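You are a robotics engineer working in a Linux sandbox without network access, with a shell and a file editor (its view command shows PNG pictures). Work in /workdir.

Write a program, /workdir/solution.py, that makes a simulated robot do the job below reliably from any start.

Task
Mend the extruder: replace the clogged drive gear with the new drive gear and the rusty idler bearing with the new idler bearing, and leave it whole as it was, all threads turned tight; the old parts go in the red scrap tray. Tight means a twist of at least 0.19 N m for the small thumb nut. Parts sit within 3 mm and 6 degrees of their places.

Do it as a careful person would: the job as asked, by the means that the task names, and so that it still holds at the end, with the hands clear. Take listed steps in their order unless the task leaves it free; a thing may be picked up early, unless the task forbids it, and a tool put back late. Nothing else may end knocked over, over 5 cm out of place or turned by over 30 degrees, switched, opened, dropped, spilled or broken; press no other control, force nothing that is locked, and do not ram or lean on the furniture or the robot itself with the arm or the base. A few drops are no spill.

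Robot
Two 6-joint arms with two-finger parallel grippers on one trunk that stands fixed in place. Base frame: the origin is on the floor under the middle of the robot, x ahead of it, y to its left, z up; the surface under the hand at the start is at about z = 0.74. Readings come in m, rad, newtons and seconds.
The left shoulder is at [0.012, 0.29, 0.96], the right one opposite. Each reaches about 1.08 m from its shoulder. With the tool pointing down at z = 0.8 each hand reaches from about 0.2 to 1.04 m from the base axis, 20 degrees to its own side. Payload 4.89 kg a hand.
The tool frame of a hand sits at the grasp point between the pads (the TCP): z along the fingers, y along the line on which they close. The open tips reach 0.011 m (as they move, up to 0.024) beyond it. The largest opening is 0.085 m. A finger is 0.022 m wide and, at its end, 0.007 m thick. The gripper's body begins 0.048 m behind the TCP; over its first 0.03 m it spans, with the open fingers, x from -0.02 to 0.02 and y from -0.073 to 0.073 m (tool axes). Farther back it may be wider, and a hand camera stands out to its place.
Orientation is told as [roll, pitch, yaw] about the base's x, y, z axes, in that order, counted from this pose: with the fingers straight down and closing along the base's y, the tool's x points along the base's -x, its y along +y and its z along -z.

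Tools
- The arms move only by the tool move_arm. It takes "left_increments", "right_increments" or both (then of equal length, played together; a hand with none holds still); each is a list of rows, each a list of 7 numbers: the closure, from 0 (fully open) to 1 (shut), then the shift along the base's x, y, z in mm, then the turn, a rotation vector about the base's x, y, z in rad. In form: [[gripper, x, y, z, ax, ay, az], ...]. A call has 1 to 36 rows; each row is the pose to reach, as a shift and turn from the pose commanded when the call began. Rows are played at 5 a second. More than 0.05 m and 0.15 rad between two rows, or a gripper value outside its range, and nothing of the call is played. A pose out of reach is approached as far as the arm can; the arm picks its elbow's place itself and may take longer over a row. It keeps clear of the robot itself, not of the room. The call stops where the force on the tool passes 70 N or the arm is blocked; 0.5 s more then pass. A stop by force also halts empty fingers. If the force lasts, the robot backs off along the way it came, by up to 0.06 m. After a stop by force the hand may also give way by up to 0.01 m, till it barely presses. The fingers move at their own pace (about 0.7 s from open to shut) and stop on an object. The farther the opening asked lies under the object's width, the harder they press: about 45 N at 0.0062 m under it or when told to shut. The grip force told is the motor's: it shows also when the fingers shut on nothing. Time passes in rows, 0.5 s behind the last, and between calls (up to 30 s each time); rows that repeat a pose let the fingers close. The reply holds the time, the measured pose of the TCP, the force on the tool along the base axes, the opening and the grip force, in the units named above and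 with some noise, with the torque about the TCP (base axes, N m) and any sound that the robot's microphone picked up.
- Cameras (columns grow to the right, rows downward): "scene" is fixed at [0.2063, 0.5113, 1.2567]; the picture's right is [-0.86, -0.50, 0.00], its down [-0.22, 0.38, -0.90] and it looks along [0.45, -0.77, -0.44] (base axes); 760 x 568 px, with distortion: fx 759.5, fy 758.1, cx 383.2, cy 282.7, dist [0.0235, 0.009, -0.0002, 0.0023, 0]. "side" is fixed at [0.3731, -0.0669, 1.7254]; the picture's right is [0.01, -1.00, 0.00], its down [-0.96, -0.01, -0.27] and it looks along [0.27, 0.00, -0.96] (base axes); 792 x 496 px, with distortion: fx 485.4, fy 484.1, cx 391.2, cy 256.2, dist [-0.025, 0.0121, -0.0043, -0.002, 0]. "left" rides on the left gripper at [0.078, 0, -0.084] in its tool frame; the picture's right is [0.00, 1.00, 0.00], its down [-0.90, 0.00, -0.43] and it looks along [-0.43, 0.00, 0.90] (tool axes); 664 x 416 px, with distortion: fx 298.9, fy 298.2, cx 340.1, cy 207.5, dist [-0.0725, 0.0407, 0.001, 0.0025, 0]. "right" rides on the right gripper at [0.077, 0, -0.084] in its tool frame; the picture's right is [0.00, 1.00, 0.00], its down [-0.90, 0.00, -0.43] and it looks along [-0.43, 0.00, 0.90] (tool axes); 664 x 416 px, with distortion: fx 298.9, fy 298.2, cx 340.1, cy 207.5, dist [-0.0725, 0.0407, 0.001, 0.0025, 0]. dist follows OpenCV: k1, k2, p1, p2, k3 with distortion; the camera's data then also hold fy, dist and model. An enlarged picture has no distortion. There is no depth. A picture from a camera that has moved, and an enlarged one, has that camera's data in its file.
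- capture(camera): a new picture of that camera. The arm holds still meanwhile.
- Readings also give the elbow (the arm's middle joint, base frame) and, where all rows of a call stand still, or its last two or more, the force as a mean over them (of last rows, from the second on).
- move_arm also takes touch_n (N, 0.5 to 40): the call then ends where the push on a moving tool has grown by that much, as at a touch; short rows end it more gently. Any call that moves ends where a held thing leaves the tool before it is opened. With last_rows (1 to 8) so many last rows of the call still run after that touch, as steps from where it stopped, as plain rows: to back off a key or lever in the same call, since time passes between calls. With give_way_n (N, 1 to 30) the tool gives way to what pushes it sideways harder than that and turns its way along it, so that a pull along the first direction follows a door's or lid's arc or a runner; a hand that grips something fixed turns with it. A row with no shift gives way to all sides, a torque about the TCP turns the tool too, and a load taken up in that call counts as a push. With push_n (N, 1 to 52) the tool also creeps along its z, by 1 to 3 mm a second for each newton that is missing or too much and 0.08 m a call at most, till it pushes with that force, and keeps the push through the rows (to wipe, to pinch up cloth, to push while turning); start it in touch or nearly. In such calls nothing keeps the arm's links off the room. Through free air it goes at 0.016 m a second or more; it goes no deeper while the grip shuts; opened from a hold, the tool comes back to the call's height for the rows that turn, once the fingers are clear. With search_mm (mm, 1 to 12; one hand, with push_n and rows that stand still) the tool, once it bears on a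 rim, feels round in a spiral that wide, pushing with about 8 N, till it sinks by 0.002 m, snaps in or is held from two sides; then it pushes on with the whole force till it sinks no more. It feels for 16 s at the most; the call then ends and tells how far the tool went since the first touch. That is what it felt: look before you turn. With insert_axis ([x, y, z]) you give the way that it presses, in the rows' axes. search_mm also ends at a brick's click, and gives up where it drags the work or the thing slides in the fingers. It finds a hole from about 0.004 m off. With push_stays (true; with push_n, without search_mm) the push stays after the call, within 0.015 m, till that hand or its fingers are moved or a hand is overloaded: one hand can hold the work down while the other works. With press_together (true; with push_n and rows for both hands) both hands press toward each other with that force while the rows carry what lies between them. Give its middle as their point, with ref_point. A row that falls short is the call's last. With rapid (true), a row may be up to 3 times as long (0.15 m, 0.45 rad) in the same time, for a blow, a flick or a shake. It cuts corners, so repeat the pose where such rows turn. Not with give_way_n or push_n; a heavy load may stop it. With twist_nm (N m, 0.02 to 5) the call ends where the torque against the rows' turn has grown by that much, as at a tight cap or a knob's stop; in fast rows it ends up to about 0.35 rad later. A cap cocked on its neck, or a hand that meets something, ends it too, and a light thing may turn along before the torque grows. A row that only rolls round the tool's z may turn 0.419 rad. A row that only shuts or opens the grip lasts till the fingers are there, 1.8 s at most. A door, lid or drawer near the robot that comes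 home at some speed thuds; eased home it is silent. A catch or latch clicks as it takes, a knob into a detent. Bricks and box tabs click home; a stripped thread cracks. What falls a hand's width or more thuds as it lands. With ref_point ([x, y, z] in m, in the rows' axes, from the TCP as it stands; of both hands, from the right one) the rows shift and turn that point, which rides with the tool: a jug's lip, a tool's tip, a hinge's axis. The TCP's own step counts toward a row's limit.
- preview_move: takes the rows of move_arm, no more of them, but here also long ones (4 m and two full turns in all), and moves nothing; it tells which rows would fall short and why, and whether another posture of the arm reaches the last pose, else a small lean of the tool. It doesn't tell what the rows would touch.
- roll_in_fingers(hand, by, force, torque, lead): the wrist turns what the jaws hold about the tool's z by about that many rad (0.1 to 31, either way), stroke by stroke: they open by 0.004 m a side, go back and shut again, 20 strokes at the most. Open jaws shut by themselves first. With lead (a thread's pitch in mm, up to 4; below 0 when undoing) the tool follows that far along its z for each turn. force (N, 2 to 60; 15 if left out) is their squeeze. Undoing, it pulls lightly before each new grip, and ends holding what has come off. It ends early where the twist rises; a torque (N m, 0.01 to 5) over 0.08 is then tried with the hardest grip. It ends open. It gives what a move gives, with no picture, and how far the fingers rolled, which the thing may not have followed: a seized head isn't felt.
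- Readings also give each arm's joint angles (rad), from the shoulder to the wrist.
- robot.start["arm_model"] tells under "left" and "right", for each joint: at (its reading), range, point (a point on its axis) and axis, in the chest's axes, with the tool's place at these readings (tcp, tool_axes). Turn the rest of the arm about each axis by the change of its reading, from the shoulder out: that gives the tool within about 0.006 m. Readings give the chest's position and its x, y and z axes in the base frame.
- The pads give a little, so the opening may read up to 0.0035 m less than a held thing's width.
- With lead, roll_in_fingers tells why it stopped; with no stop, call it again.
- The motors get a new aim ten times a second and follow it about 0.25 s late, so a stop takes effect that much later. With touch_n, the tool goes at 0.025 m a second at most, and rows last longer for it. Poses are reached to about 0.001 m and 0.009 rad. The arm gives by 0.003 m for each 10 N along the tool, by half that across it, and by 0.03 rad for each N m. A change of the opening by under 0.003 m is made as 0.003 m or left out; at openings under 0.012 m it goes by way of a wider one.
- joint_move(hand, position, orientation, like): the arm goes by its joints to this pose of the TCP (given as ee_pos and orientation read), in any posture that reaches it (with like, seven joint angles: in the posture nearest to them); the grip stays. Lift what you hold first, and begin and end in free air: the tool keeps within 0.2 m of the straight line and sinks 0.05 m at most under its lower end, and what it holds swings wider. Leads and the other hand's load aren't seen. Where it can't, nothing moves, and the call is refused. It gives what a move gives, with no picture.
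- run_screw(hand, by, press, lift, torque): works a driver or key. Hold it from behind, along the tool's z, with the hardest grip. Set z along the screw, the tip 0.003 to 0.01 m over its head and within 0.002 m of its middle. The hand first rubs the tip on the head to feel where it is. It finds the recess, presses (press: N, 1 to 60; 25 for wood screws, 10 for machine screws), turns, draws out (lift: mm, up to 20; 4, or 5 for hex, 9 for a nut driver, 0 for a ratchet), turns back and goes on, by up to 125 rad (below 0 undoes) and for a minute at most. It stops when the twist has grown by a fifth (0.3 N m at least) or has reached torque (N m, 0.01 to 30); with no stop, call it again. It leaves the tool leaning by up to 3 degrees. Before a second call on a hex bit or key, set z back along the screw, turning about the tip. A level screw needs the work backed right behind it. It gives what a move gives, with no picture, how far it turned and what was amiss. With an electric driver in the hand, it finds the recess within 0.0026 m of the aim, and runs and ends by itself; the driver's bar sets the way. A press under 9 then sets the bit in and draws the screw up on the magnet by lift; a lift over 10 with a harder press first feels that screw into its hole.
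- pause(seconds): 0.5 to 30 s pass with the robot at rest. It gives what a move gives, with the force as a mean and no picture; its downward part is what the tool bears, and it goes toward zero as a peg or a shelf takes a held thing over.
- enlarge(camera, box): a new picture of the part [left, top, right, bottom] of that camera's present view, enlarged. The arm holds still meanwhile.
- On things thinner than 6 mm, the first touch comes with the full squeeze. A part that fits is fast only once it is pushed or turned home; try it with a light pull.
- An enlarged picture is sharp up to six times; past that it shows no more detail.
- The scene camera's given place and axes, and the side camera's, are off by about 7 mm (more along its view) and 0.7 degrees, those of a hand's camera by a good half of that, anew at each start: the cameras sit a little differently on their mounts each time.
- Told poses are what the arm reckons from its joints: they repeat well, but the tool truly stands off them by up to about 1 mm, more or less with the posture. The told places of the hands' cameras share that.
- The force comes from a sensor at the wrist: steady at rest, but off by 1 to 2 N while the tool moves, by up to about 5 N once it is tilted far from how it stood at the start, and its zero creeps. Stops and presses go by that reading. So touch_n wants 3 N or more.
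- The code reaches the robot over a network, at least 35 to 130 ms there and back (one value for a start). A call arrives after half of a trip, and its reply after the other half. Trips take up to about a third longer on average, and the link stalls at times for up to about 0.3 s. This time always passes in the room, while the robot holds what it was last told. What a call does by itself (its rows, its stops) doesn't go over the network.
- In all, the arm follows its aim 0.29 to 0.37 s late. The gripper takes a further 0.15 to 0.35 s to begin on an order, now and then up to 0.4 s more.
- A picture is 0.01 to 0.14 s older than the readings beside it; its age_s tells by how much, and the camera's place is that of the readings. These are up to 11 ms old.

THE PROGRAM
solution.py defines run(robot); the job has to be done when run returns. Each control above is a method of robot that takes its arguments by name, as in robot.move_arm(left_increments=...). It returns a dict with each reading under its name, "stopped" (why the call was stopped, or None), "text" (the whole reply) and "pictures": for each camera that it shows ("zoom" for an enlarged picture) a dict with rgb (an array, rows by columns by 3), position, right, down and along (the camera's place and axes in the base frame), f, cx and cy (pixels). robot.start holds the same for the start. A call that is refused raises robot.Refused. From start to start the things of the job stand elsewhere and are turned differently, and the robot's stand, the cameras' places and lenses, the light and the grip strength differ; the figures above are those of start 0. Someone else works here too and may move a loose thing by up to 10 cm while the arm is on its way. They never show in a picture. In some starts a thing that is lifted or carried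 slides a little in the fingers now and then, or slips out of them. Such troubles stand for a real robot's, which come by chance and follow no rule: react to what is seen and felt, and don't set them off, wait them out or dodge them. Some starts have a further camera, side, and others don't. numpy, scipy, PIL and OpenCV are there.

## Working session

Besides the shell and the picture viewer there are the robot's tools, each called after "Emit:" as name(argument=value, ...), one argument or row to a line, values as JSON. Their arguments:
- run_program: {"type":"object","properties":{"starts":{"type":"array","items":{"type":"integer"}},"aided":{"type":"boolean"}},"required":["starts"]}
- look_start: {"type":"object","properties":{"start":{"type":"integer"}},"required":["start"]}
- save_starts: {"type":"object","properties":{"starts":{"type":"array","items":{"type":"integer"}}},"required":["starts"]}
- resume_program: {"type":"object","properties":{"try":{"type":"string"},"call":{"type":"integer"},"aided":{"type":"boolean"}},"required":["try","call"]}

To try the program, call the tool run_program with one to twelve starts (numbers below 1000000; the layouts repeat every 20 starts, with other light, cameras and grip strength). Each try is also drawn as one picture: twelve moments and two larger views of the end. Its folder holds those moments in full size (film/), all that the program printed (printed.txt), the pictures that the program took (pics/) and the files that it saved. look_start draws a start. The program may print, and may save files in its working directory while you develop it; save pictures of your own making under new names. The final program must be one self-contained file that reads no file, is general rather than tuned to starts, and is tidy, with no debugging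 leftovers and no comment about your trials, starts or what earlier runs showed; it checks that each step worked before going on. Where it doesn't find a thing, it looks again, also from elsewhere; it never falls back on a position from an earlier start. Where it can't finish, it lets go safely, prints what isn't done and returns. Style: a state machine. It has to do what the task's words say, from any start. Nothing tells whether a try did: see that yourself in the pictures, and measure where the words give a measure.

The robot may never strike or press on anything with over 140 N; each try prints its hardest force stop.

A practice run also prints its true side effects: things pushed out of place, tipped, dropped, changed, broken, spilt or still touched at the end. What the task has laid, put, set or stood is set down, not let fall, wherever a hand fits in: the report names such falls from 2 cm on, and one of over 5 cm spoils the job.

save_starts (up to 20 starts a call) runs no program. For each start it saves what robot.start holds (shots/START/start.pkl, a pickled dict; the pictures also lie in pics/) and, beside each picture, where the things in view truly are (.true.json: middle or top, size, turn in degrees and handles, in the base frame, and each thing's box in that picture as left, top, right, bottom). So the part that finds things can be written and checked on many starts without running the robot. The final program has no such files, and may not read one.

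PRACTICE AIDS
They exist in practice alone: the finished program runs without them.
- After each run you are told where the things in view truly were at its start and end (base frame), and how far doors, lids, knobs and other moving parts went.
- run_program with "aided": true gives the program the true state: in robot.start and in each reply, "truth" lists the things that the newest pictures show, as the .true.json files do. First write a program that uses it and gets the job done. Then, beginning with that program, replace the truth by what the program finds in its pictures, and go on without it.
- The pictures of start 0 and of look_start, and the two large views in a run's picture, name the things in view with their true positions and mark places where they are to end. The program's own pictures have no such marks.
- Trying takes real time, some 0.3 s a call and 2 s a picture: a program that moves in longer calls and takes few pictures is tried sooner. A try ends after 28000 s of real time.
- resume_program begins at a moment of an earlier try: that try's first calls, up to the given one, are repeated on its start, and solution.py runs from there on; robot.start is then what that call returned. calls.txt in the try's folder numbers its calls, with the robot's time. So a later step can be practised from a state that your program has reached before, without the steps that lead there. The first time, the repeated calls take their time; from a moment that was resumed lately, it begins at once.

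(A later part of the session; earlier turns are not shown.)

```bash
cd /workdir; cat src/p2_vision.py
```

```text
# --------------------------------------------------------------------------
# Pictures, and fitting shapes to their edges
# --------------------------------------------------------------------------

Fit = namedtuple("Fit", "pose quality")
Match = namedtuple("Match", "view points pixels normals strength scale")

# How a thing looks from afar: a patch of this size at this height, in one of
# these tints.  `light` weighs lightness; past `limit` a tint is just "another".
Look = namedtuple("Look", "half_x half_y height yaws tints light limit")
ROUND, ANY_YAW = np.zeros(1), np.radians(np.arange(0, 180, 5))
ORANGE, YELLOW, GREY = (0.55, 0.72, -0.3), (-0.05, 1.5, 0.2), (-0.17, -0.3, 0.1)
COVER_LOOK = Look(46 * MM, 16 * MM, 20 * MM, ANY_YAW, [ORANGE], 0.15, 0.8)
CLOSED_LOOK = Look(46 * MM, 16 * MM, COVER_TOP, ANY_YAW, [ORANGE, YELLOW, (0.25, 1.0, 0.0)], 0.3, 0.8)
DECK_LOOK = Look(47 * MM, 24 * MM, DECK_TOP, ANY_YAW, [(-0.16, -0.32, -1.5)], 0.6, 0.7)
NUT_LOOK = Look(12 * MM, 12 * MM, 10 * MM, ROUND, [YELLOW, (-0.05, 0.9, 0.2)], 0.3, 0.8)
NEW_GEAR_LOOK = Look(9 * MM, 9 * MM, 10 * MM, ROUND, [(0.07, 0.55, -0.42), (0.0, 0.6, 0.2)], 0.5, 0.6)
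NEW_BEARING_LOOK = Look(10 * MM, 10 * MM, 10 * MM, ROUND, [(-0.38, -0.62, -0.4)], 0.5, 0.6)
OLD_GEAR_LOOK = Look(9 * MM, 9 * MM, 10 * MM, ROUND, [(-0.05, -0.05, -0.8)], 0.7, 0.6)
OLD_BEARING_LOOK = Look(11 * MM, 11 * MM, 10 * MM, ROUND, [(0.1, -0.2, -0.9), (0.5, 0.2, -0.9)], 0.7, 0.6)
SCRAP_LOOK = Look(70 * MM, 55 * MM, 14 * MM, ANY_YAW, [(1.2, -0.34, -1.1)], 0.1, 1.0)
SPARES_LOOK = Look(100 * MM, 80 * MM, 5 * MM, ANY_YAW, [GREY], 0.15, 0.3)
LEAFLET_LOOK = Look(15 * MM, 210 * MM, 0.0, np.radians(np.arange(-40, 41, 2)), [GREY], 0.15, 0.3)
SEARCH_AREA = ((0.2, 1.05), (-0.62, 0.62))


def camera_pose(picture):
    axes = np.array([picture["right"], picture["down"], picture["along"]], float).T
    return Pose(picture["position"], Rotation.from_matrix(axes).as_matrix())


class View:
    """A hand camera's picture.

    `told` is the camera's told pose and `mount` how it truly sits against that;
    `blinds` are sets of points whose hulls block the view (fingers, a held part);
    `wood` is the tint that the table has for this camera, against which all tints are taken.
    """

    def __init__(self, picture, told, mount, blinds=(), wood=0.0):
        self.rgb = np.asarray(picture["rgb"], np.float32)
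        self.smooth = cv2.GaussianBlur(self.rgb, (0, 0), 0.8)
        self.focal = np.array([picture["f"], picture.get("fy") or picture["f"]])
        self.centre = np.array([picture["cx"], picture["cy"]])
        self.lens = picture.get("dist")
        self.told, self.mount, self.wood = told, mount, wood
        self.clear = np.zeros(self.rgb.shape[:2], np.float32)
        self.clear[4:-4, 4:-4] = 1
        self.clear = self.without(blinds).clear

    def without(self, blinds):
        """The same view with more of it blocked."""
        blocked = np.zeros(self.clear.shape, np.uint8)
        for points in blinds:
            cv2.fillConvexPoly(blocked, cv2.convexHull(self.project(points).astype(np.int32)), 1)
        view = copy(self)
        view.clear = self.clear * (1 - cv2.dilate(blocked, np.ones((5, 5), np.uint8)))
        return view

    @property
    def camera(self):
        return self.told * self.mount

    def project(self, points, camera=None):
        local = (camera or self.camera).inverse()(points)
        flat = np.clip(local[..., :2] / np.maximum(local[..., 2:], MM), -1.6, 1.6)
        if self.lens is not None:
            k1, k2, p1, p2, k3 = self.lens
            x, y = flat[..., 0], flat[..., 1]
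            r2 = x * x + y * y
            gain = 1 + r2 * (k1 + r2 * (k2 + r2 * k3))
            flat = np.stack([x * gain + 2 * p1 * x * y + p2 * (r2 + 2 * x * x),
                             y * gain + 2 * p2 * x * y + p1 * (r2 + 2 * y * y)], axis=-1)
        return flat * self.focal + self.centre

    def pixel_size(self, point):
        return self.camera.inverse()(point)[..., 2] / self.focal[0]

    def shows(self, points):
        """Which points lie in the picture and are not behind the gripper."""
        return sample(self.clear, self.project(points)) > 0.5

    def tints(self, points):
        return tints_of(sample(self.smooth, self.project(points))) - self.wood

    def stencil(self, look):
        """The same view in black and white: white where it has the tint of this look."""
        view = copy(self)
        likeness = np.clip(2 - 2.5 * unlikeness(tints_of(self.smooth) - self.wood, look) / look.limit, 0, 1)
        view.rgb = view.smooth = np.dstack([100 * likeness] * 3).astype(np.float32)
        return view

    def trace(self, shape, pose):
        """The shape's visible outline: its points, their pixels and their normals in the picture."""
        points, tangents = shape.silhouette(pose.inverse()(self.camera.at))
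        seen = self.shows(pose(points))
        points, tangents = points[seen], tangents[seen]
        pixels = self.project(pose(points))
        along = self.project(pose(points + 0.1 * MM * tangents)) - pixels
        normals = along[:, ::-1] * [-1, 1] / np.maximum(norm(along), 1e-9)[:, None]
        return points, pixels, normals

    def edge_field(self, blur):
        """Per pixel, the direction (as a double angle) of the edge there, fading out on weak ones."""
        image = cv2.GaussianBlur(self.rgb, (0, 0), blur)
        dx, dy = (cv2.Sobel(image, cv2.CV_32F, i, 1 - i, scale=blur / 8) for i in (1, 0))
        field = np.dstack([(dx * dx - dy * dy).sum(2), (2 * dx * dy).sum(2)])
        return field / ((dx * dx + dy * dy).sum(2, keepdims=True) + 5.0 ** 2)


def tints_of(rgb):
    """Redness, yellowness and lightness, as logarithms."""
    red, green, blue = np.moveaxis(np.log(rgb + 12), -1, 0)
    return np.stack([red - green, green - blue, green], axis=-1)


def sample(image, pixels):
    """The image's values at these pixels, whatever the shape of their array."""
    flat = np.asarray(pixels, np.float32).reshape(-1, 2)
    if not len(flat):
        return np.zeros(pixels.shape[:-1] + image.shape[2:])
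    grid = np.resize(flat, (-(-len(flat) // 1000), 1000, 2))
    values = cv2.remap(image, grid, None, cv2.INTER_LINEAR, borderMode=cv2.BORDER_REPLICATE)
    return values.reshape(grid.size // 2, -1)[:len(flat)].reshape(pixels.shape[:-1] + image.shape[2:])


def weakest(scores, normals):
    """The mean score along an outline for the direction in which it is least, so that one straight edge won't do."""
    angles = np.arange(8) * np.pi / 8
    weights = (normals @ [np.cos(angles), np.sin(angles)]) ** 2 + 1e-3
    return np.min(scores @ weights / weights.sum(axis=0), axis=-1)


def slide(view, shape, poses, reach, grain=0.6 * MM):
    """Of these poses, each slid up to `reach` on its level, the one that best lies on edges."""
    scale = view.pixel_size(poses[0].at + UP * shape.highs.mean())
    blur = max(0.9, grain / scale)
    field = view.edge_field(blur)
    steps = np.arange(-reach, reach + 1e-9, blur * scale)
    shifts = np.array([(x, y, 0.0) for x, y in product(steps, steps) if np.hypot(x, y) <= reach])
    fits = [Fit(poses[0], -1.0)]
    for pose in poses:
        points, pixels, normals = view.trace(shape, pose)
        if len(points) < 12:
            continue
        some = np.linspace(0, len(points) - 1, min(len(points), 160)).astype(int)
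        rates = [(view.project(pose(points[some]) + MM * axis) - pixels[some]) / MM
                 for axis in np.eye(3)[:2]]
        moved = pixels[some] + shifts[:, :1, None] * rates[0] + shifts[:, 1:2, None] * rates[1]
        nx, ny = normals[some].T
        alignment = np.sum(sample(field, moved) * np.c_[nx * nx - ny * ny, 2 * nx * ny], axis=-1)
        scores = weakest(np.maximum(alignment, 0) ** 2, normals[some])
        fits.append(Fit(Pose(pose.at + shifts[scores.argmax()], pose.axes), scores.max()))
    return best(fits)


def match(view, shape, pose, reach):
    """For each visible outline point, the likeliest edge across it within about `reach`."""
    points, pixels, normals = view.trace(shape, pose)
    scale = view.pixel_size(pose.at + UP * shape.highs.mean())
    spread = max(reach / scale, 1.5)
    offsets = np.arange(-np.ceil(2 * spread) - 1, np.ceil(2 * spread) + 1.1, 0.5)
    across = pixels[:, None] + offsets[:, None] * normals[:, None]
    tangents = normals[:, None, ::-1] * [-1, 1]
    profile = sum(sample(view.smooth, across + side * tangents) for side in (-1.5, 0, 1.5)) / 3
    slope = norm(profile[:, 2:] - profile[:, :-2])
    before, middle, after = slope[:, :-2], slope[:, 1:-1], slope[:, 2:]
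    merit = np.sqrt(middle) * np.exp(-0.5 * (offsets[2:-2] / spread) ** 2)
    merit *= (middle >= before) & (middle >= after)
    peak = (np.arange(len(points)), merit.argmax(axis=1))
    bend = np.minimum(before[peak] - 2 * middle[peak] + after[peak], -1e-6)
    found = offsets[2:-2][peak[1]] + np.clip(0.25 * (before[peak] - after[peak]) / bend, -0.5, 0.5)
    strength = np.clip((middle[peak] - 2.5) / 6, 0, 1) * (merit[peak] > 0)
    return Match(view, points, pixels + found[:, None] * normals, normals, strength, scale)


def misfit(found, pose, mount):
    """How far each outline point lies from its edge, in metres at the thing."""
    pixels = found.view.project(pose(found.points), found.view.told * mount)
    return np.sum((pixels - found.pixels) * found.normals, axis=1) * found.scale


def adjust(matches, pose, mount, doubt, tolerance):
    """Robust least squares for the pose and the mount; `doubt` says how far each of their 12 numbers may stray."""
    free = np.flatnonzero(doubt)
    strength = np.concatenate([found.strength for found in matches])

    def misfits(step):
        return np.concatenate([misfit(found, pose.nudged(step[:6]), mount.nudged(step[6:]))
                               for found in matches])

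    step = np.zeros(12)
    for _ in range(4):
        errors = misfits(step)
        rates = np.array([misfits(step + 1e-5 * np.eye(12)[i]) - errors for i in free]).T / 1e-5
        weights = strength / (1 + (errors / tolerance) ** 2) ** 2 / (0.5 * MM) ** 2
        prior = 1 / np.asarray(doubt)[free] ** 2
        step[free] -= np.linalg.solve(rates.T @ (weights[:, None] * rates) + np.diag(prior),
                                      rates.T @ (weights * errors) + prior * step[free])
    return pose.nudged(step[:6]), mount.nudged(step[6:])


def agreement(view, shape, pose):
    """How well each visible outline point lies on an edge (none does if too few show), and the match itself."""
    found = match(view, shape, pose, 0.3 * MM)
    enough = len(found.points) >= max(12, 0.15 * len(shape.points))
    close = np.abs(misfit(found, pose, view.mount)) < max(0.25 * MM, 0.8 * found.scale)
    return enough * close * found.strength, found


def quality(view, shape, pose):
    """The share of the visible outline that lies on an edge."""
    scores, found = agreement(view, shape, pose)
    return float(weakest(scores, found.normals)) if scores.any() else 0.0


def all_round(view, shape, pose):
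    """The same share on the outline's worst side, so that a mere corner won't do."""
    scores, found = agreement(view, shape, pose)
    if not scores.any():
        return 0.0
    bearings = np.angle((found.pixels - (found.pixels.min(axis=0) + found.pixels.max(axis=0)) / 2) @ [1, 1j])
    weights = np.maximum(np.cos(bearings[:, None] - np.arange(8) * np.pi / 4), 0) ** 2 + 1e-3
    return float(np.min(scores @ weights / weights.sum(axis=0)))


def refine(views, shape, pose, doubt, reach=1.2 * MM):
    """Settle the shape on the edges that are near it."""
    for share in (1.0, 0.6, 0.4, 0.25, 0.25):
        matches = [match(view, shape, pose, share * reach) for view in views]
        tolerance = max(share * reach, 0.7 * matches[0].scale)
        pose, _ = adjust(matches, pose, views[0].mount, np.r_[doubt, np.zeros(6)], tolerance)
    return Fit(pose, min(quality(view, shape, pose) for view in views))


def best(fits):
    return max(fits, key=lambda fit: fit.quality)


def search(view, shape, guesses, reach, doubt):
    """The shape's best fit within `reach` of one of the guesses."""
    size = min(shape.edges[0].half_y, 0.04)
    grain = max(0.3 * MM + 0.02 * size, reach / 28)
    rough = refine([view], shape, slide(view, shape, guesses, reach, grain).pose, doubt, 0.6 * MM + 0.035 * size)
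    fine = refine([view], shape, slide(view, shape, [rough.pose], 2 * grain, grain / 3).pose, doubt, 0.6 * MM)
    return best([rough, fine])


def unlikeness(tints, look):
    """How far these tints (against the table's) are from the nearest of a thing's."""
    weights = np.array([1.0, 1.0, look.light])
    return np.min([norm((tints - tint) * weights) for tint in look.tints], axis=0)


def table_grid(cell, height):
    xs, ys = (np.arange(low, high, cell) for low, high in SEARCH_AREA)
    return np.stack(np.meshgrid(xs, ys, [height], indexing="ij"), axis=-1)[:, :, 0]


def patches(view, look, table):
    """The places in the view where a patch of this look stands out most, best first.

    A small round part shows other tints when it lies, so there any difference from the background counts too.
    """
    small = len(look.yaws) == 1
    cell = np.clip(max(look.half_x, look.half_y) / 12, 2 * MM, 4 * MM)
    grid = table_grid(cell, table + look.height)
    seen, tints = view.shows(grid).astype(np.float32), view.tints(grid)
    unlike = np.minimum(unlikeness(tints, look) / look.limit, 1)
    if small:
        levels = np.clip(128 + 64 * tints, 0, 255).astype(np.uint8)
        oddness = norm((levels.astype(float) - cv2.medianBlur(levels, 25)) / 64 * [1, 1, 0.5])
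        unlike = (unlike + np.maximum(1 - oddness / 0.4, 0)) / 2
    border = np.clip(min(look.half_x, look.half_y), 8 * MM, 16 * MM)
    span = int((np.hypot(look.half_x, look.half_y) + 1.5 * border) / cell)
    around = np.stack(np.mgrid[-span:span + 1, -span:span + 1, 0:1], axis=-1)[:, :, 0] * cell
    sides = [around @ heading(angle) > 0 for angle in np.arange(8) * np.pi / 4] if small else [True]
    outline = Prism(0, 0, look.half_x, look.half_y, min(look.half_x, look.half_y, 12 * MM), 0, 0)

    def mean(region):
        kernel = region.astype(np.float32) / region.sum()
        share, total = (cv2.filter2D(image, -1, kernel, borderType=cv2.BORDER_CONSTANT)
                        for image in (seen, unlike.astype(np.float32) * seen))
        return np.where(share > 0.3, total / np.maximum(share, 0.3), 1.0), share

    scores = []
    for yaw in look.yaws:
        distance = outline.side_distance(Pose.level([0, 0, 0], -yaw)(around))
        inside, inside_share = mean(distance <= 0)
        outside, shares = zip(*[mean((distance > 0.2 * border) & (distance < 1.2 * border) & side) for side in sides])
        share = np.minimum(inside_share, np.mean(shares, axis=0))
        scores.append((np.min(outside, axis=0) - inside) * np.clip(2.5 * share - 1, 0, 1))
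    contrast, yaws = np.max(scores, axis=0), look.yaws[np.argmax(scores, axis=0)]
    while contrast.max() > 0.1:
        peak = np.unravel_index(contrast.argmax(), contrast.shape)
        yield Pose.level(grid[peak] - look.height * UP, yaws[peak])
        contrast[apart(grid, grid[peak]) < max(look.half_x, look.half_y) + border] = 0


def wood_tint(view):
    grid = table_grid(0.01, TABLE)
    return view.wood + np.median(view.tints(grid[view.shows(grid) & (apart(grid, [0.5, 0.0]) < 0.4)]), axis=0)


def table_top(views):
    """Points of the table, and how far each is from its edge or from the end of what the views show of it."""
    cell = 5 * MM
    grid = table_grid(cell, TABLE)
    bare = np.any([view.shows(grid) & (norm(view.tints(grid) * [1, 1, 0.15]) < 0.2) for view in views], axis=0)
    bare = cv2.morphologyEx(np.pad(bare, 1).astype(np.uint8), cv2.MORPH_OPEN, np.ones((5, 5), np.uint8))
    outline = max(cv2.findContours(bare, cv2.RETR_EXTERNAL, cv2.CHAIN_APPROX_SIMPLE)[0], key=cv2.contourArea)
    top = cv2.fillConvexPoly(np.zeros_like(bare), cv2.convexHull(outline), 1)
    inland = cell * cv2.distanceTransform(top, cv2.DIST_L2, 5)[1:-1:3, 1:-1:3]
    return grid[::3, ::3][inland > 0], inland[inland > 0]
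```

```bash
cd /workdir; cat src/p3_arm.py src/p4_things.py
```

```text
# --------------------------------------------------------------------------
# An arm with its gripper and camera
# --------------------------------------------------------------------------

class Trouble(Exception):
    """A step did not go as planned."""


class Arm:
    """Poses are those of the hand frame: at the grasp point, z up the fingers, the camera toward -x."""

    WIDEST = 0.085
    REACH = (0.28, 0.88)
    WRIST_RANGE = 2.65
    WRIST_OFFSET = 0.133
    GIVE, SHORT = 0.33 * MM, 8 * MM
    ROW_SHIFT, ROW_CARRY, ROW_TURN, ROW_ROLL, ROWS = 0.045, 0.025, 0.14, 0.41, 36

    def __init__(self, robot, readings, side):
        self.robot, self.readings, self.side = robot, readings, side
        self.sign = 1 if side == "left" else -1
        self.base = np.add(readings["chest position"], readings["arm_model"][side]["point"][0])
        self.aim = self.pose
        self.width = min(self.opening, self.WIDEST)
        self.picture = readings["pictures"].get(side) or robot.capture(camera=side)["pictures"][side]
        self.camera = self.pose.inverse() * camera_pose(self.picture)
        self.mount = ORIGIN
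        self.table = TABLE
        self.wood = 0.0
        self.held = self.grip = self.bite = None

    def reading(self, name):
        return np.array(self.readings[f"{self.side}_{name}"], float)

    @property
    def pose(self):
        axes = Rotation.from_euler("xyz", self.reading("orientation")).as_matrix()
        return Pose(self.reading("ee_pos"), axes)

    @property
    def opening(self):
        return float(self.reading("opening"))

    @property
    def force(self):
        """The force on the tool: the mean over the last still rows, where there is one."""
        steady = f"{self.side}_mean force" in self.readings
        return self.reading("mean force" if steady else "wrist_force")

    @property
    def slipped(self):
        return self.held is not None and self.opening < self.bite - 3.5 * MM

    def hold(self, part, pose, bite):
        """From now on the part, which is at this pose and `bite` wide between the pads, goes with the hand."""
        self.held, self.grip, self.bite = part, self.aim.inverse() * pose, bite

    def points(self, width=0.0):
        """Points all over the hand and what it holds, in the hand frame."""
        if self.held:
            return np.vstack([hand_points(self.bite), self.grip(self.held.hull)])
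        return hand_points(max(self.width, width))

    def reaches(self, point):
        distance = apart(point, self.base)
        return (self.REACH[0] < distance) & (distance < self.REACH[1])

    def middle_yaw(self, point):
        """The yaw at which the wrist is in the middle of its range, over this point."""
        dx, dy = point[:2] - self.base[:2]
        return np.arctan2(dy, dx) + self.sign * np.arcsin(self.WRIST_OFFSET / np.hypot(dx, dy))

    def can_turn_to(self, yaw, point):
        return abs(wrap(yaw - self.middle_yaw(point))) <= self.WRIST_RANGE

    def line(self, start, end, step=ROW_SHIFT):
        """Poses from start to end, turning the way round that the wrist allows."""
        yaws = [self.middle_yaw(pose.at) + wrap(pose.yaw - self.middle_yaw(pose.at)) for pose in (start, end)]
        leans = [turn_vector(turn(-pose.yaw * UP) @ pose.axes) for pose in (start, end)]
        angle = np.hypot(yaws[1] - yaws[0], norm(leans[1] - leans[0]))
        count = int(np.ceil(max(norm(end.at - start.at) / step, angle / self.ROW_TURN, 1e-6)))
        return [Pose(start.at + share * (end.at - start.at),
                     turn((yaws[0] + share * (yaws[1] - yaws[0])) * UP)
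                     @ turn(leans[0] + share * (leans[1] - leans[0])))
                for share in np.arange(1, count + 1) / count]

    def roll(self, start, angle, rise=0.0):
        """Poses that turn the hand about its fingers and raise it as they go."""
        count = max(1, int(np.ceil(abs(angle) / self.ROW_ROLL)))
        return [start.nudged(share * np.r_[rise * UP, angle * UP]) for share in np.arange(1, count + 1) / count]

    def increments(self, poses, widths):
        rows, before = [], np.zeros(3)
        for pose, width in zip(poses, widths):
            vector = turn_vector(pose.axes @ self.aim.axes.T)
            if norm(vector - before) > np.pi:
                vector *= 1 - 2 * np.pi / norm(vector)
            rows.append([float(x) for x in (1 - width / self.WIDEST, *(pose.at - self.aim.at) / MM, *vector)])
            before = vector
        return rows

    def play(self, poses, widths=None, **options):
        """Go through these poses.  Tells whether a touch, a twist or a push ended it early."""
        widths = np.broadcast_to(self.width if widths is None else widths, len(poses))
        for first in range(0, len(poses), self.ROWS):
            rows = slice(first, first + self.ROWS)
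            reply = self.robot.move_arm(**{f"{self.side}_increments": self.increments(poses[rows], widths[rows])},
                                        **options)
            self.readings.pop(f"{self.side}_mean force", None)
            self.readings.update(reply)
            self.width = float(widths[rows][-1])
            short = "push_n" not in options and norm(self.pose.at - poses[rows][-1].at) > self.SHORT
            self.aim = self.pose if reply["stopped"] or short else poses[rows][-1]
            if self.slipped:
                raise Trouble(f"the {self.held.name} slipped out of the {self.side} hand")
            if reply["stopped"]:
                if not options:
                    raise Trouble(f"the {self.side} arm was stopped: {reply['stopped']}")
                return True
        return False

    def move(self, *poses, width=None, settle=True, careful=False):
        """Go through free air by way of these poses; if `careful`, slowly and stopping at a touch.

        Where there are several poses, the fingers wait with their new width till the first is reached.
        """
        rows, widths, step = [], [], 5 * MM if careful else self.ROW_CARRY if self.held else self.ROW_SHIFT
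        for pose in poses:
            waiting = width is None or (len(poses) > 1 and not rows)
            rows += self.line(rows[-1] if rows else self.aim, pose, step) + [pose]
            widths += [self.width if waiting else width] * (len(rows) - len(widths))
        rows = rows + rows[-1:] if settle else rows[:-1]
        if self.play(rows, (widths + widths[-1:])[:len(rows)], **({"touch_n": 6} if careful else {})):
            raise Trouble(f"the {self.side} hand met something on its way")
        if settle:
            error = self.pose.at - poses[-1].at
            if norm(error) > self.SHORT:
                raise Trouble(f"the {self.side} arm fell short of its aim")
            share = 0.4 if norm(error) < 1.5 * MM else 1.0
            self.aim = self.aim.nudged(share * np.r_[error, turn_vector(self.pose.axes @ self.aim.axes.T)])

    def feel(self, pose, step=1.5 * MM, force=4.0):
        """Go slowly toward the pose; tells whether something was touched on the way."""
        return self.play(self.line(self.aim, pose, step), touch_n=force)

    def push(self, force, rows, **options):
        """Press straight down with this force, ease off again, and tell the pose that was reached."""
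        self.play([self.aim] * rows, push_n=force, insert_axis=[0, 0, -1], **options)
        level, reached = self.aim, self.pose
        self.aim = Pose(at_height(level.at, reached.at[2]), level.axes)
        for _ in range(6):
            if self.force[2] < 3:
                break
            eased = self.aim.raised(self.force[2] * self.GIVE)
            self.play(self.line(self.aim, eased, 3 * MM) + [eased] * 2, touch_n=40)
            self.aim = Pose(at_height(level.at, self.pose.at[2]), level.axes)
        return reached

    def set_fingers(self, width):
        self.play([self.aim], width)

    def look(self, points=None, in_hand=False):
        """A picture, enlarged round these points if any; with `in_hand`, all in the hand frame."""
        if points is None:
            picture = self.robot.capture(camera=self.side)["pictures"][self.side]
        else:
            picture = self.robot.enlarge(camera=self.side, box=self.box(points, in_hand))["pictures"]["zoom"]
        blinds = [prism.shell(8 * MM) for prism in finger_solids(self.opening)]
        if in_hand:
            return View(picture, self.camera, self.mount, blinds)
        if self.held:
            blinds += [self.grip(prism.shell(8 * MM)) for prism in self.held.shape.solids]
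        told = camera_pose(picture)
        hand = told * self.camera.inverse()
        return View(picture, told, self.mount, [hand(points) for points in blinds], self.wood)

    def box(self, points, in_hand):
        """The part of the camera's picture that shows these points."""
        view = View(self.picture, self.camera if in_hand else self.pose * self.camera, self.mount)
        size = np.array(view.rgb.shape[1::-1])
        pixels = np.clip(view.project(points), 0, size)
        low, high = pixels.min(axis=0), pixels.max(axis=0)
        span = size * np.clip(np.max((high - low + 6) / size), 1 / 6, 1)
        corner = np.clip((low + high - span) / 2, 0, size - span)
        return [int(x) for x in (*corner, *(corner + span))]



# --------------------------------------------------------------------------
# The things on the table
# --------------------------------------------------------------------------

# A way to take a part: the hand's pose, the part's width between the pads, how much room (as a
# length) it would have to gain to be preferred, and by how much the closing pads will roll the part.
Grip = namedtuple("Grip", "pose width cost slant", defaults=[0.0])


def swung(pose, vector):
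    """A hand's pose, turned by this vector in its own axes about the middle of the pads' ends."""
    return pose * Pose(-18 * MM * UP, turn(vector)).backed(18 * MM)


class Thing:
    """While it is `lost`, its pose is only where it was last known to be."""

    def __init__(self, name, shape, look):
        self.name, self.shape, self.look = name, shape, look
        self.pose, self.lost = None, True
        self.hull = np.vstack([prism.shell(8 * MM) for prism in shape.solids])


class Part(Thing):
    """A thing that has a seat on the extruder, on a peg whose top is at the height `entry`.

    It is gripped with the finger tips `lift` above its foot, and is safely on its
    peg once its foot is `catch` below the entry.  While it is `mounted` it stands
    `rise` above its seat.
    """

    def __init__(self, name, shape, look, seat, entry, lift, catch, mounted):
        super().__init__(name, shape, look)
        self.seat, self.entry, self.lift, self.catch = Pose(seat), entry, lift, catch
        self.mounted, self.lost, self.rise = mounted, not mounted, 0.0
        self.width = 2 * shape.solids[0].half_y
        self.height = shape.solids[0].high
        self.centre = self.height / 2 * UP
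        self.spins = np.arange(6) * LOBE / 6 if shape is NUT else [0.0]

    @property
    def middle(self):
        return self.pose(self.centre)

    def resting(self, axes):
        """Its pose when it lies on a floor with these axes, its middle over the origin."""
        return Pose(-at_height(axes @ self.centre, (self.hull @ axes[2]).min()), axes)

    def fits(self, view, spot, reach, rise):
        """Two fits of it near a level pose on the ground: the best at rest there, and the best any way up."""
        def best_above_ground(fits):
            return best(Fit(pose, merit * (pose(self.hull)[:, 2].min() > spot.at[2] - 10 * MM)) for pose, merit in fits)

        yield best_above_ground(
            search(view, self.shape, [spot * Pose.level(ORIGIN.at, yaw) * rest for yaw in self.swings],
                   reach, [0.01, 0.01, rise, 0, 0, 0.1]) for rest in self.rests)
        fits = list(self.fallen_fits(view, spot, reach, rise))
        if not self.lost:
            fits.append(search(view, self.shape, [self.pose], reach, [0.01, 0.01, 4 * MM, 0.15, 0.15, 0.1]))
        yield best_above_ground(Fit(pose, min(0.9 * merit, 1.6 * all_round(view, self.shape, pose)))
                                for pose, merit in fits)

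    def righting(self, held):
        """The hand's pitch that comes as near to standing it up as the table allows, from its pose in the hand."""
        x, y, z = held.axes[:, 2]
        return np.clip(wrap(np.arctan2(-x, z) - 0.7) + 0.7, -0.45, 1.0) if abs(y) < 0.7 else 0.0

    def upright_grip(self, foot, yaw, offset=0.0):
        return Pose.level(foot + offset * heading(yaw) + (self.lift + finger_length(self.width)) * UP, yaw)


class RoundPart(Part):
    """A nut, a gear or a bearing.  Its two faces look alike, so which is the top has to be kept in mind."""

    def __init__(self, *details):
        super().__init__(*details)
        self.swings, self.rests = self.spins, [ORIGIN]
        self.flip = Pose(2 * self.centre, turn([np.pi, 0, 0]))

    def fits(self, *details):
        top = UP if self.lost else self.pose.axes[:, 2]
        for pose, merit in super().fits(*details):
            yield Fit(pose if pose.axes[:, 2] @ top >= 0 else pose * self.flip, merit)

    def fallen_fits(self, view, spot, reach, rise):
        for lean in (np.pi / 2, 1.2, 0.8, 0.4):
            rest = self.resting(turn([0, -lean, 0]) @ turn(LOBE / 2 * UP))
            guesses = [Pose.level(spot.at, yaw) * rest for yaw in np.radians(np.arange(0, 360, 15))]
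            yield search(view, self.shape, guesses, reach, [0.01, 0.01, rise, 0.15, 0.15, 0.1])

    def grips(self, ground):
        """Across its middle; one that is not upright is best taken so that it can be tipped toward that."""
        top = self.pose.axes[:, 2]
        if abs(top[2]) > 0.97:
            ways = [(yaw, self.width, 0.0, self.height / 2 - self.lift, 4.5 * MM)
                    for yaw in np.radians(np.arange(-165, 181, 15))]
        else:
            along = np.arctan2(top[1], top[0])
            ways = [(along + half * np.pi, self.width, 4 * MM, 4.5 * MM, 3 * MM) for half in (0, 1)]
            if abs(top[2]) < 0.17:
                ways += [(along + half * np.pi, self.height, 0.0, 4.5 * MM, 3 * MM) for half in (-0.5, 0.5)]
        for (yaw, width, offset, depth, spare), pitch, shift, shallow in product(ways, (0, 1, -1), (0, 1, -1), (0, 1)):
            tips = Pose.level(self.middle, yaw, 0.4 * pitch)
            tips = tips * Pose([6 * MM * shift - offset, 0, shallow * spare - depth])
            corner = tips.at[2] - 11 * MM * np.sin(tips.tilt)
            held = tips.inverse() * self.pose
            askew = (Pose.level(ORIGIN.at, 0.0, self.righting(held)) * held).tilt
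            yield Grip(tips.raised(max(0.0, ground + 1.5 * MM - corner)).backed(finger_length(width)), width,
                       (5 * abs(pitch) + 2.5 * abs(shift) + 4 * shallow + 20 * askew) * MM)


class Cover(Part):
    """`holds` are its grips in its own frame: from above, from below, and by either long edge of its plate."""

    def __init__(self, *details):
        super().__init__(*details)
        self.swings = np.linspace(-0.2, 0.2, 9)
        self.rests = [self.resting(turn([roll, 0, 0])) for roll in np.radians([0, 180, 65, -65])]
        thickness = COVER_PLATE.high - COVER_PLATE.low
        tips = [Grip(Pose([x * MM, 0, self.lift]), self.width, abs(x) * 0.1 * MM) for x in (0, -28, 28)]
        tips += [Grip(Pose([x * MM, 0, self.height - MM], turn([np.pi, 0, 0])), self.width, 0.0) for x in (-28, 28)]
        tips += [Grip(Pose([x * MM, side * 4 * MM, self.height - thickness / 2], turn([-side * np.pi / 2, 0, 0])),
                      thickness, 0.0) for x in (-16, 16) for side in (-1, 1)]
        self.holds = [grip._replace(pose=grip.pose.backed(finger_length(grip.width)) * roll)
                      for grip in tips for roll in (ORIGIN, HALF_TURN)]

    def fallen_fits(self, view, spot, reach, rise):
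        """It can hang or lean in any way, so it is first fitted to the outline of its colour alone."""
        stencil, doubt = view.stencil(self.look), [0.02] * 3 + [0.3] * 3
        for pitch, roll in product((-0.6, 0.0, 0.6), np.arange(8) * np.pi / 4):
            pose = spot * Pose(self.centre, turn([0, pitch, 0]) @ turn([roll, 0, 0])) * Pose(-self.centre)
            for stride in (12 * MM, 5 * MM):
                pose = refine([stencil], self.shape, pose, doubt, stride).pose
            yield refine([view], self.shape, pose, doubt, 1.5 * MM)

    def righting(self, held):
        """It is too long to be tipped over, so one that is upside down is laid on its back."""
        return super().righting(held if held.tilt < np.pi / 2 else held * Pose(ORIGIN.at, turn([0, np.pi, 0])))

    def grips(self, ground):
        """Its thin plate need not be met squarely."""
        grips = [Grip(swung(swung(self.pose * hold.pose, [0, pitch, 0]), [slant, 0, 0]), hold.width,
                      hold.cost + 10 * MM * (abs(pitch) + abs(slant)), slant)
                 for hold in self.holds for pitch in (0.0, -0.6, 0.6)
                 for slant in ((0.0, -0.4, 0.4) if hold.width < self.width else (0.0,))]
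        return [grip for grip in grips if grip.pose.tilt < 0.85]
```

```bash
cd /workdir; sed -n 1,430p src/p5_job.py
```

```text
# --------------------------------------------------------------------------
# The job
# --------------------------------------------------------------------------

class Job:
    CARRY, TRAVEL, OVER_LEAFLET, SURVEY = 0.075, 0.155, 0.33, 0.42
    FAIR_FIT, GOOD_FIT, SURE_FIT = 0.36, 0.52, 0.66
    PITCH, THREAD = 1 * MM, 6 * MM
    SWEEP = 2 * Arm.WRIST_RANGE
    LEAD = PITCH * SWEEP / (2 * np.pi)
    PULL = 5.5
    TIGHT, TIGHT_ENOUGH = 0.30, 0.225
    ATTEMPTS = 12

    def __init__(self, robot):
        self.robot = robot
        readings = dict(robot.start)
        self.left, self.right = self.arms = [Arm(robot, readings, side) for side in ("left", "right")]
        self.leaflet = Thing("leaflet", LEAFLET, LEAFLET_LOOK)
        self.body = Thing("extruder", Shape(BODY_EDGES, BODY_SOLIDS), DECK_LOOK)
        self.scrap = Thing("scrap tray", SCRAP_TRAY, SCRAP_LOOK)
        self.spares = Thing("spares tray", SPARES_TRAY, SPARES_LOOK)
        self.nuts = [RoundPart(f"{which} thumb nut", NUT, NUT_LOOK, [end * STUD_X * MM, 0, COVER_TOP], STUD_TOP,
                               2 * MM, 4 * MM, True) for which, end in (("first", -1), ("second", 1))]
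        self.cover = Cover("cover", COVER, COVER_LOOK, [0, 0, DECK_TOP], STUD_TOP, 16.5 * MM, 5 * MM, True)
        gear = ([-PEG_X * MM, 0, DECK_TOP], PEG_TOP, 5.5 * MM, 4 * MM)
        bearing = ([PEG_X * MM, 0, DECK_TOP + 2 * MM], PEG_TOP, 2 * MM, 1 * MM)
        self.old_gear = RoundPart("clogged gear", GEAR, OLD_GEAR_LOOK, *gear, True)
        self.old_bearing = RoundPart("rusty bearing", BEARING, OLD_BEARING_LOOK, *bearing, True)
        self.new_gear = RoundPart("new gear", GEAR, NEW_GEAR_LOOK, *gear, False)
        self.new_bearing = RoundPart("new bearing", BEARING, NEW_BEARING_LOOK, *bearing, False)
        self.parts = [self.cover, *self.nuts, self.old_gear, self.old_bearing, self.new_gear, self.new_bearing]
        self.things = [self.leaflet, self.body, self.scrap, self.spares, *self.parts]
        self.spots = self.inland = None
        self.ends_known = False
        self.failed_grips = []
        self.state = self.attempts = 0

    # ---- the state machine -----------------------------------------------

    def states(self):
        first, second = self.nuts
        return [
            ("look over the table", self.survey),
            ("find the leaflet, whose drawings look like the parts", lambda: self.find(self.leaflet)),
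            ("find the extruder, the trays and the new parts", lambda: self.find(*self.things[1:])),
            ("calibrate the left camera", lambda: self.calibrate(self.left)),
            ("calibrate the right camera", lambda: self.calibrate(self.right)),
            ("take the first thumb nut off", lambda: self.take_nut_off(first)),
            ("take the second thumb nut off", lambda: self.take_nut_off(second)),
            ("take the cover off", self.take_cover_off),
            ("tell the gear's end from the bearing's", self.tell_ends),
            ("scrap the clogged gear", lambda: self.scrap_part(self.old_gear)),
            ("scrap the rusty bearing", lambda: self.scrap_part(self.old_bearing)),
            ("fit the new gear", lambda: self.fit_part(self.new_gear)),
            ("fit the new bearing", lambda: self.fit_part(self.new_bearing)),
            ("fit the cover", lambda: self.fit_part(self.cover)),
            ("tighten the first thumb nut", lambda: self.put_nut_on(first)),
            ("tighten the second thumb nut", lambda: self.put_nut_on(second)),
            ("check that the first thumb nut is still tight", lambda: self.put_nut_on(first)),
            ("check that the old parts are in the scrap tray", self.inspect_scrap),
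        ]

    def run(self):
        """Each state leads to the next; trouble leads through recovery back to the same state."""
        states = self.states()
        while self.state < len(states) and self.attempts < self.ATTEMPTS:
            name, action = states[self.state]
            if self.attempt(name, *[self.recover] * (self.attempts > 0), action):
                self.state, self.attempts = self.state + 1, 0
                print(f"done: {name}")
            else:
                self.attempts += 1
        self.leave()
        for name, _ in states[self.state:]:
            print(f"NOT DONE: {name}")

    def attempt(self, name, *steps):
        try:
            for step in steps:
                step()
        except (Trouble, self.robot.Refused, ValueError) as trouble:
            print(f"trouble at '{name}': {trouble}")
            return False
        return True

    def recover(self):
        """Back to empty hands in free air, with the places of all things known."""
        self.free_hands()
        if self.spots is None:
            return
        self.find(self.body, self.scrap)
        for part in self.parts:
            if part.lost:
                self.seek(part)
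            if not part.mounted and BASE.side_distance((self.body.pose.inverse() * part.pose)(part.hull)).min() < 0:
                self.park_part(self.pick(part, self.body.pose.at))

    def free_hands(self):
        for arm in sorted(self.arms, key=lambda arm: arm.held is not None):
            self.withdraw(arm)
        for arm in self.arms:
            if arm.held:
                self.park_part(arm)

    def withdraw(self, arm):
        """Back out of wherever the hand is; a part that has slipped or that sticks is left behind."""
        arm.aim = arm.pose
        if arm.held and (arm.slipped or arm.held.mounted):
            self.let_go(arm, lost=True)
        if arm.aim.at[2] < arm.table + self.TRAVEL - 5 * MM or arm.aim.tilt > 0.6:
            if not arm.held:
                arm.set_fingers(min(arm.opening + 8 * MM, arm.WIDEST))
            clear = arm.aim.backed(45 * MM)
            if arm.feel(clear, 4 * MM, 7.0) and arm.held:
                self.let_go(arm, lost=True)
            arm.move(clear, settle=False)

    def leave(self):
        any(self.attempt("empty the hands", self.free_hands) for _ in range(3))
        for arm in self.arms:
            self.attempt(f"move the {arm.side} arm clear", lambda: self.rest(arm))

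    # ---- getting about -----------------------------------------------------

    def other(self, arm):
        return self.left if arm is self.right else self.right

    @property
    def worker(self):
        """The arm that works on the extruder."""
        return self.right if self.right.reaches(self.body.pose.at) else self.left

    def placed(self, thing):
        """Where a thing stands, as far as known."""
        if thing not in self.parts:
            return thing.pose
        if thing.mounted:
            return self.body.pose and self.body.pose * thing.seat.raised(thing.rise)
        return None if thing.lost else thing.pose

    def room(self, points, but=None, floor=0.0):
        """How far each point is from the things, leaving one out, and all that is lower than `floor`."""
        room = np.ones(len(points))
        for thing in self.things:
            pose = self.placed(thing)
            if pose and thing is not but:
                local = pose.inverse()(points)
                for prism in thing.shape.solids:
                    if pose.tilt > 0.1 or pose.at[2] + prism.high > floor:
                        room = np.minimum(room, prism.distance(local))
        return room

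    def travel(self, arm, pose, width=None, settle=True):
        """Up, across and down to a pose in free air, no higher than is needed to clear things."""
        points = arm.points(width or 0.0)[::2]
        levels = [self.CARRY] * (arm.held is not None) + [self.TRAVEL, self.OVER_LEAFLET]
        for heights in sorted(product(levels, repeat=2), key=sum):
            ends = [end.raised(max(0.0, arm.table + height - end.at[2]))
                    for end, height in zip((arm.aim, pose), heights)]
            if self.room(np.vstack([step(points) for step in [ends[0], *arm.line(*ends, 0.02)]])).min() > 10 * MM:
                break
        way = [end for end, low in zip(ends, (arm.aim, pose)) if end.at[2] > low.at[2] + 3 * MM]
        arm.move(*way, pose, width=width, settle=settle)

    def rest(self, arm):
        pose = Pose.level([0.48, 0.46 * arm.sign, TABLE + self.OVER_LEAFLET], 0.0)
        if norm(arm.aim.at - pose.at) > 0.02:
            self.travel(arm, pose, settle=False)

    def go(self, arm, pose, width=None):
        """Travel there, with the other arm out of the way."""
        self.rest(self.other(arm))
        self.travel(arm, pose, width)

    def hover(self, arm, point, yaw, width=None):
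        self.go(arm, Pose.level(at_height(point, arm.table + self.TRAVEL), yaw), width)

    def visit(self, arm, part, width=None, aside=0.0):
        """Hover over the part's seat, or beside it, and measure the extruder from there."""
        yaw = 0.0 if part in self.nuts else self.axis_yaw(arm)
        across = heading(yaw + np.pi / 2)
        self.hover(arm, self.body.pose(part.seat.at) - np.copysign(aside, across[0]) * across, yaw, width)
        self.measure_body(arm)

    def axis_yaw(self, arm):
        """A yaw with the fingers closing across the extruder, the camera on the robot's side if it can be."""
        yaws = [wrap(self.body.pose.yaw), wrap(self.body.pose.yaw + np.pi)]
        return min(yaws, key=lambda yaw: abs(yaw) + 0.3 * abs(wrap(yaw - arm.aim.yaw))
                   + 9 * (not arm.can_turn_to(yaw, self.body.pose.at)))

    # ---- finding and measuring ---------------------------------------------

    def floors(self, arm):
        """The level faces that a part can rest on above the table, from the highest down: height, frame, outline."""
        faces = [(COVER_TOP, self.body, COVER_PLATE)] * self.cover.mounted
        faces += [(DECK_TOP, self.body, DECK), (BASE.high, self.body, BASE)]
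        faces += [(TRAY_FLOOR, tray, tray.shape.edges[0]) for tray in (self.scrap, self.spares)]
        return [(arm.table + z, thing.pose.inverse(), outline) for z, thing, outline in faces if thing.pose]

    def ground(self, arm, point):
        """The height of the floor that is next under a point."""
        return next((z for z, frame, outline in self.floors(arm)
                     if z < point[2] and outline.side_distance(frame(point)) < 0), arm.table)

    def landing(self, arm, eye, point, height):
        """Where a thing stands, if its spot at this height is seen in line with the point."""
        def foot(z):
            return at_height(eye + (point - eye) * (z + height - eye[2]) / (point[2] - eye[2]), z)

        return foot(next((z for z, frame, outline in self.floors(arm)
                          if outline.side_distance(frame(foot(z))) < 0), arm.table))

    def body_shape(self, with_parts=False):
        """The extruder as it now is; the parts on it hide some of it, and may lend their edges."""
        edges = BODY_EDGES + (PEG_EDGES if self.ends_known and not self.cover.mounted else [])
        solids = list(BODY_SOLIDS)
        for part in self.parts:
            if part.mounted:
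                place = part.seat.raised(part.rise).at
                solids += [prism.moved(place) for prism in part.shape.solids]
                if with_parts and part is self.cover:
                    edges += [prism.moved(place) for prism in part.shape.edges[:3]]
                if with_parts and part in self.nuts:
                    edges.append(part.shape.edges[1].moved(place))
        return Shape(edges, solids)

    def locate(self, view, shape, guess, reach, swing, rise=2 * MM):
        """Fit a shape that stands within `reach` and `swing` of the guess, and about `rise` above or below it."""
        steps = int(np.ceil(swing * shape.edges[0].half_y / (1.5 * MM)))
        guesses = [guess.nudged(np.r_[0, 0, 0, yaw * UP]) for yaw in np.linspace(-swing, swing, 2 * steps + 1)]
        return search(view, shape, guesses, reach, [0.01, 0.01, rise, 0, 0, 0.1])

    def locate_flat(self, view, thing, guess, reach, swing):
        """The same for a tray or the leaflet, which is then slid along the line of sight onto the table."""
        pose, quality = self.locate(view, thing.shape, guess, reach, swing)
        ray = pose.at - view.camera.at
        return Fit(Pose(pose.at + ray * (guess.at[2] - pose.at[2]) / ray[2], pose.axes), quality)

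    def locate_body(self, view, shape, guess, reach, swing):
        """The same for the extruder, with a camera that may yet be off along its line of sight."""
        ray = guess.at - view.camera.at
        guesses = [Pose(guess.at + ray * rise * MM / ray[2], guess.axes) for rise in (0, 10, -10, 20, -20)]
        return self.surest(self.locate(view, shape, guess, reach, swing, 0.02) for guess in guesses)

    def without(self, view, things):
        """The view with those of the things blotted out whose places are known."""
        return view.without([self.placed(thing)(thing.hull) for thing in things
                             if not (thing.lost or thing in self.parts and thing.mounted and self.body.lost)
                             and self.placed(thing)])

    def make_out(self, arm, part, spot, reach, rise=2 * MM):
        """Fit a loose part that rests, whichever way up, within `reach` of a level pose on the ground."""
        points = spot(part.hull) if part.lost else part.pose(part.hull)
        view = arm.look(padded(np.vstack([points, points + 10 * MM * UP]), reach))
        view = self.without(view, [twin for twin in self.parts if twin.shape is part.shape and twin is not part])
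        return self.surest(part.fits(view, spot, reach, rise))

    def surest(self, fits):
        """The first of these fits that is sure, or else the best."""
        found = Fit(None, -1.0)
        for fit in fits:
            found = best([found, fit])
            if found.quality > self.SURE_FIT:
                break
        return found

    def outlooks(self):
        """Places to look from, and whether they are close enough to search the extruder itself."""
        far = [(arm, Pose.level([x, y, TABLE + self.SURVEY], 0.0, pitch), False) for arm, x, y, pitch in
               [(self.right, 0.57, -0.04, -0.05), (self.right, 0.60, -0.04, 0.3),
                (self.left, 0.58, 0.26, 0.05), (self.right, 0.58, -0.3, 0.05),
                (self.left, 0.70, 0.12, 0.2), (self.right, 0.70, -0.15, 0.2),
                (self.left, 0.45, 0.25, 0.3), (self.right, 0.45, -0.25, 0.3)]]
        yield from far[:2]
        if not self.body.lost:
            arm, centre = self.worker, at_height(self.body.pose.at, TABLE)
            for angle in (0.0, 1.3, 2.5, -1.3, -2.5):
                yield arm, Pose.level(centre, arm.middle_yaw(centre) + angle) * Pose([-0.03, 0, 0.21]), True
        yield from far[2:]

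    def overlook(self, arm, pose):
        self.go(arm, pose, arm.WIDEST)
        return arm.look()

    def find(self, *things):
        """Look from one place after another, and be ever less choosy, till the lost ones of the things are found."""
        fits = dict.fromkeys(things, Fit(None, 0.0))
        for number, (arm, pose, close) in enumerate(self.outlooks()):
            wanted = [thing for thing in things if thing.lost and (thing in self.parts or not close)]
            view = self.overlook(arm, pose) if wanted else None
            for thing in wanted:
                fits[thing] = best([fits[thing], self.surest(self.sightings(arm, view, thing, close))])
                if fits[thing].quality > max(self.SURE_FIT - 0.03 * number, self.GOOD_FIT):
                    thing.pose, thing.lost = fits[thing].pose, False
        for thing, fit in fits.items():
            if thing.lost and fit.quality >= self.GOOD_FIT:
                thing.pose, thing.lost = fit.pose, False
            if thing.lost and thing not in (self.leaflet, self.spares):
                raise Trouble(f"cannot find the {thing.name}")

    def candidates(self, arm, view, look, close):
        """Places on the table where the view shows this look: round the extruder, and from close by also on it."""
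        view = self.without(view, [self.leaflet, *self.parts])
        for view in [self.without(view, [self.body])] + [view] * close:
            yield from islice((guess for guess in patches(view, look, arm.table)
                               if apart(self.spots, guess.at).min() < min(0.03, 1.3 * look.half_y)), 4)

    def sightings(self, arm, view, thing, close):
        """Fits of the thing at each of the places where it might be."""
        look = CLOSED_LOOK if thing is self.body and self.cover.mounted else thing.look
        for guess in self.candidates(arm, view, look, close):
            if thing is self.leaflet:
                guess = Pose.level(guess([-look.half_x, 0, 0]), guess.yaw, -LEAFLET_SLOPE)
                yield self.locate_flat(view, thing, guess, 0.04, 0.03)
            elif thing in (self.scrap, self.spares):
                yield self.locate_flat(view, thing, guess, 0.012, 0.06)
            elif thing is self.body:
                if thing.pose and abs(wrap(guess.yaw - thing.pose.yaw)) > np.pi / 2:
                    guess = guess * HALF_TURN
                shape = self.body_shape(with_parts=all(nut.mounted for nut in self.nuts))
                yield self.locate_body(arm.look(guess(padded(thing.hull, 0.012))), shape, guess, 0.012, 0.12)
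            else:
                foot = self.landing(arm, view.camera.at, guess(look.height * UP), look.height)
                yield self.doubted(self.make_out(arm, thing, Pose(foot, guess.axes), 0.02, 8 * MM))

    def doubted(self, fit):
        """Where a grip has failed, a fit that is not sure counts only as a last resort."""
        failed = any(apart(pose.at, fit.pose.at) < 0.03 for _, pose in self.failed_grips)
        return Fit(fit.pose, min(fit.quality, self.GOOD_FIT)) if failed and fit.quality < self.SURE_FIT else fit

    def seek(self, part):
        """Find a lost part again: back on its peg, or wherever it has come to rest."""
        seat_taken = any(other.mounted and norm(other.seat.at - part.seat.at) < MM for other in self.parts)
        if part.pose and not seat_taken:
            self.visit(self.worker, part, 0.05)
            self.look_at_peg(self.worker, part)
        self.find(part)

    def look_at_peg(self, arm, part):
        """See whether the part is on its peg, and how far above its seat."""
        seat = self.body.pose * part.seat
        rises = np.arange(0, part.entry - part.seat.at[2] + MM, MM)
        view = arm.look(seat(padded(np.vstack([part.hull, part.hull + rises[-1] * UP]), 3 * MM)))
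        guesses = [seat.nudged(np.r_[rise * UP, spin * UP]) for rise in rises for spin in part.spins]
        rough = slide(view, part.shape, guesses, 0.0)
        part.pose, quality = refine([view], part.shape, rough.pose, [0.1 * MM, 0.1 * MM, 0.01, 0, 0, 0.1], 0.8 * MM)
        part.mounted, part.lost = quality > self.FAIR_FIT, quality <= self.FAIR_FIT
        part.rise = max(0.0, part.pose.at[2] - seat.at[2])

    def confirm(self, thing, fit):
        """Take over the fit if it shows that the thing is still about where it was."""
        if fit.quality < self.FAIR_FIT:
            thing.lost = True
            raise Trouble(f"the {thing.name} is not where it was")
        thing.pose = fit.pose

    def measure_body(self, arm):
        guess, shape = Pose.level(at_height(self.body.pose.at, arm.table), self.body.pose.yaw), self.body_shape()
        view = arm.look(guess(padded(self.body.hull, 6 * MM)))
        fit = self.locate(view, shape, guess, 6 * MM, 0.05, 0.0)
        if fit.quality < self.SURE_FIT:
            fit = best([fit, self.locate(view, shape, guess, 12 * MM, 0.25, 0.0)])
        self.confirm(self.body, fit)

    def measure_tray(self, arm):
        self.hover(arm, self.scrap.pose.at + [0.02, 0, 0], 0.0)
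        guess = Pose(at_height(self.scrap.pose.at, arm.table), self.scrap.pose.axes)
        view = arm.look(guess(padded(self.scrap.hull, 0.015)))
        self.confirm(self.scrap, self.locate_flat(view, self.scrap, guess, 0.015, 0.06))

    def look_at_part(self, arm, part, reach):
        foot = at_height(part.middle, self.ground(arm, part.middle))
        return self.make_out(arm, part, Pose.level(foot, np.arctan2(*part.pose.axes[1::-1, 0])), reach)

    def measure_part(self, arm, part, reach):
        fit = self.look_at_part(arm, part, reach)
        self.confirm(part, fit)
        return fit.quality

    def measure_neighbours(self, arm, part):
        for other in self.parts:
            if other is not part and not (other.mounted or other.lost) and (
                    apart(other.pose(other.hull), part.middle).min() < 0.05):
                other.pose = best([Fit(other.pose, self.GOOD_FIT), self.look_at_part(arm, other, 20 * MM)]).pose

    def measure_grip(self, arm):
        """Bring up to date how the held part sits in the fingers; False if it cannot be made out."""
        part = arm.held
        view = arm.look(arm.grip(padded(part.hull, 4 * MM)), in_hand=True)
        doubt = [0.01, 0.01, 0.01, 0.01, 0.2, 0.1]
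        guesses = [arm.grip * Pose.level(ORIGIN.at, spin) for spin in part.spins]
        fit = refine([view], part.shape, slide(view, part.shape, guesses, 2 * MM, 0.4 * MM).pose, doubt, 0.8 * MM)
        if fit.quality < self.SURE_FIT:
            middle = fit.pose * Pose(part.centre)
            guesses = [middle.nudged(np.array([0, 0, rise, 0, pitch, 0])) * Pose(-part.centre)
                       for rise in np.arange(-9, 7, 3) * MM for pitch in np.arange(-4, 5) * 0.13]
            shifted = refine([view], part.shape, slide(view, part.shape, guesses, 10 * MM).pose, doubt)
            fit = shifted if shifted.quality > fit.quality + 0.05 else fit
        if fit.quality > self.FAIR_FIT:
            arm.grip = fit.pose
        return fit.quality > self.FAIR_FIT

    def measure_plate(self, arm, holder):
        """The same for the cover while it is held by its plate, whose face only the other arm can see."""
        pose = holder.pose * holder.grip
        view = arm.look(pose(padded(self.cover.hull, 0.02)))
        view = view.without([holder.pose(prism.shell(8 * MM)) for prism in finger_solids(holder.opening)])
        view.told = pose.inverse() * view.told
        guesses = [Pose.level(ORIGIN.at, yaw) for yaw in np.linspace(-0.5, 0.5, 21)]
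        fit = search(view, COVER, guesses, 0.02, [0.01, 0.01, 2 * MM, 0.02, 0.02, 0.1])
        if fit.quality > self.FAIR_FIT:
            holder.grip = holder.grip * fit.pose
        return fit.quality > self.FAIR_FIT

    # ---- picking up and setting down -----------------------------------------

    def best_grip(self, arms, part, liked_yaw):
        """The plainest grip that has not failed and leaves the hand room on its way in, and its camera a view.

        It is told with the arm that is to take it; of the arms, the first is preferred.
        """
        def cost(way):
            arm, (pose, _, own, _) = way
            failures = sum(max(0.0, 1 - failed.angle_to(pose) / 1.2 - norm(failed.at - pose.at) / 0.04)
                           * (1.0 if who is arm else 0.5) for who, failed in self.failed_grips)
            return own + MM * (1.5 * abs(wrap(pose.yaw - liked_yaw)) + 8 * failures + 8 * arms.index(arm)
                               + 30 * (not arm.reaches(pose.backed(0.33).at)))
```

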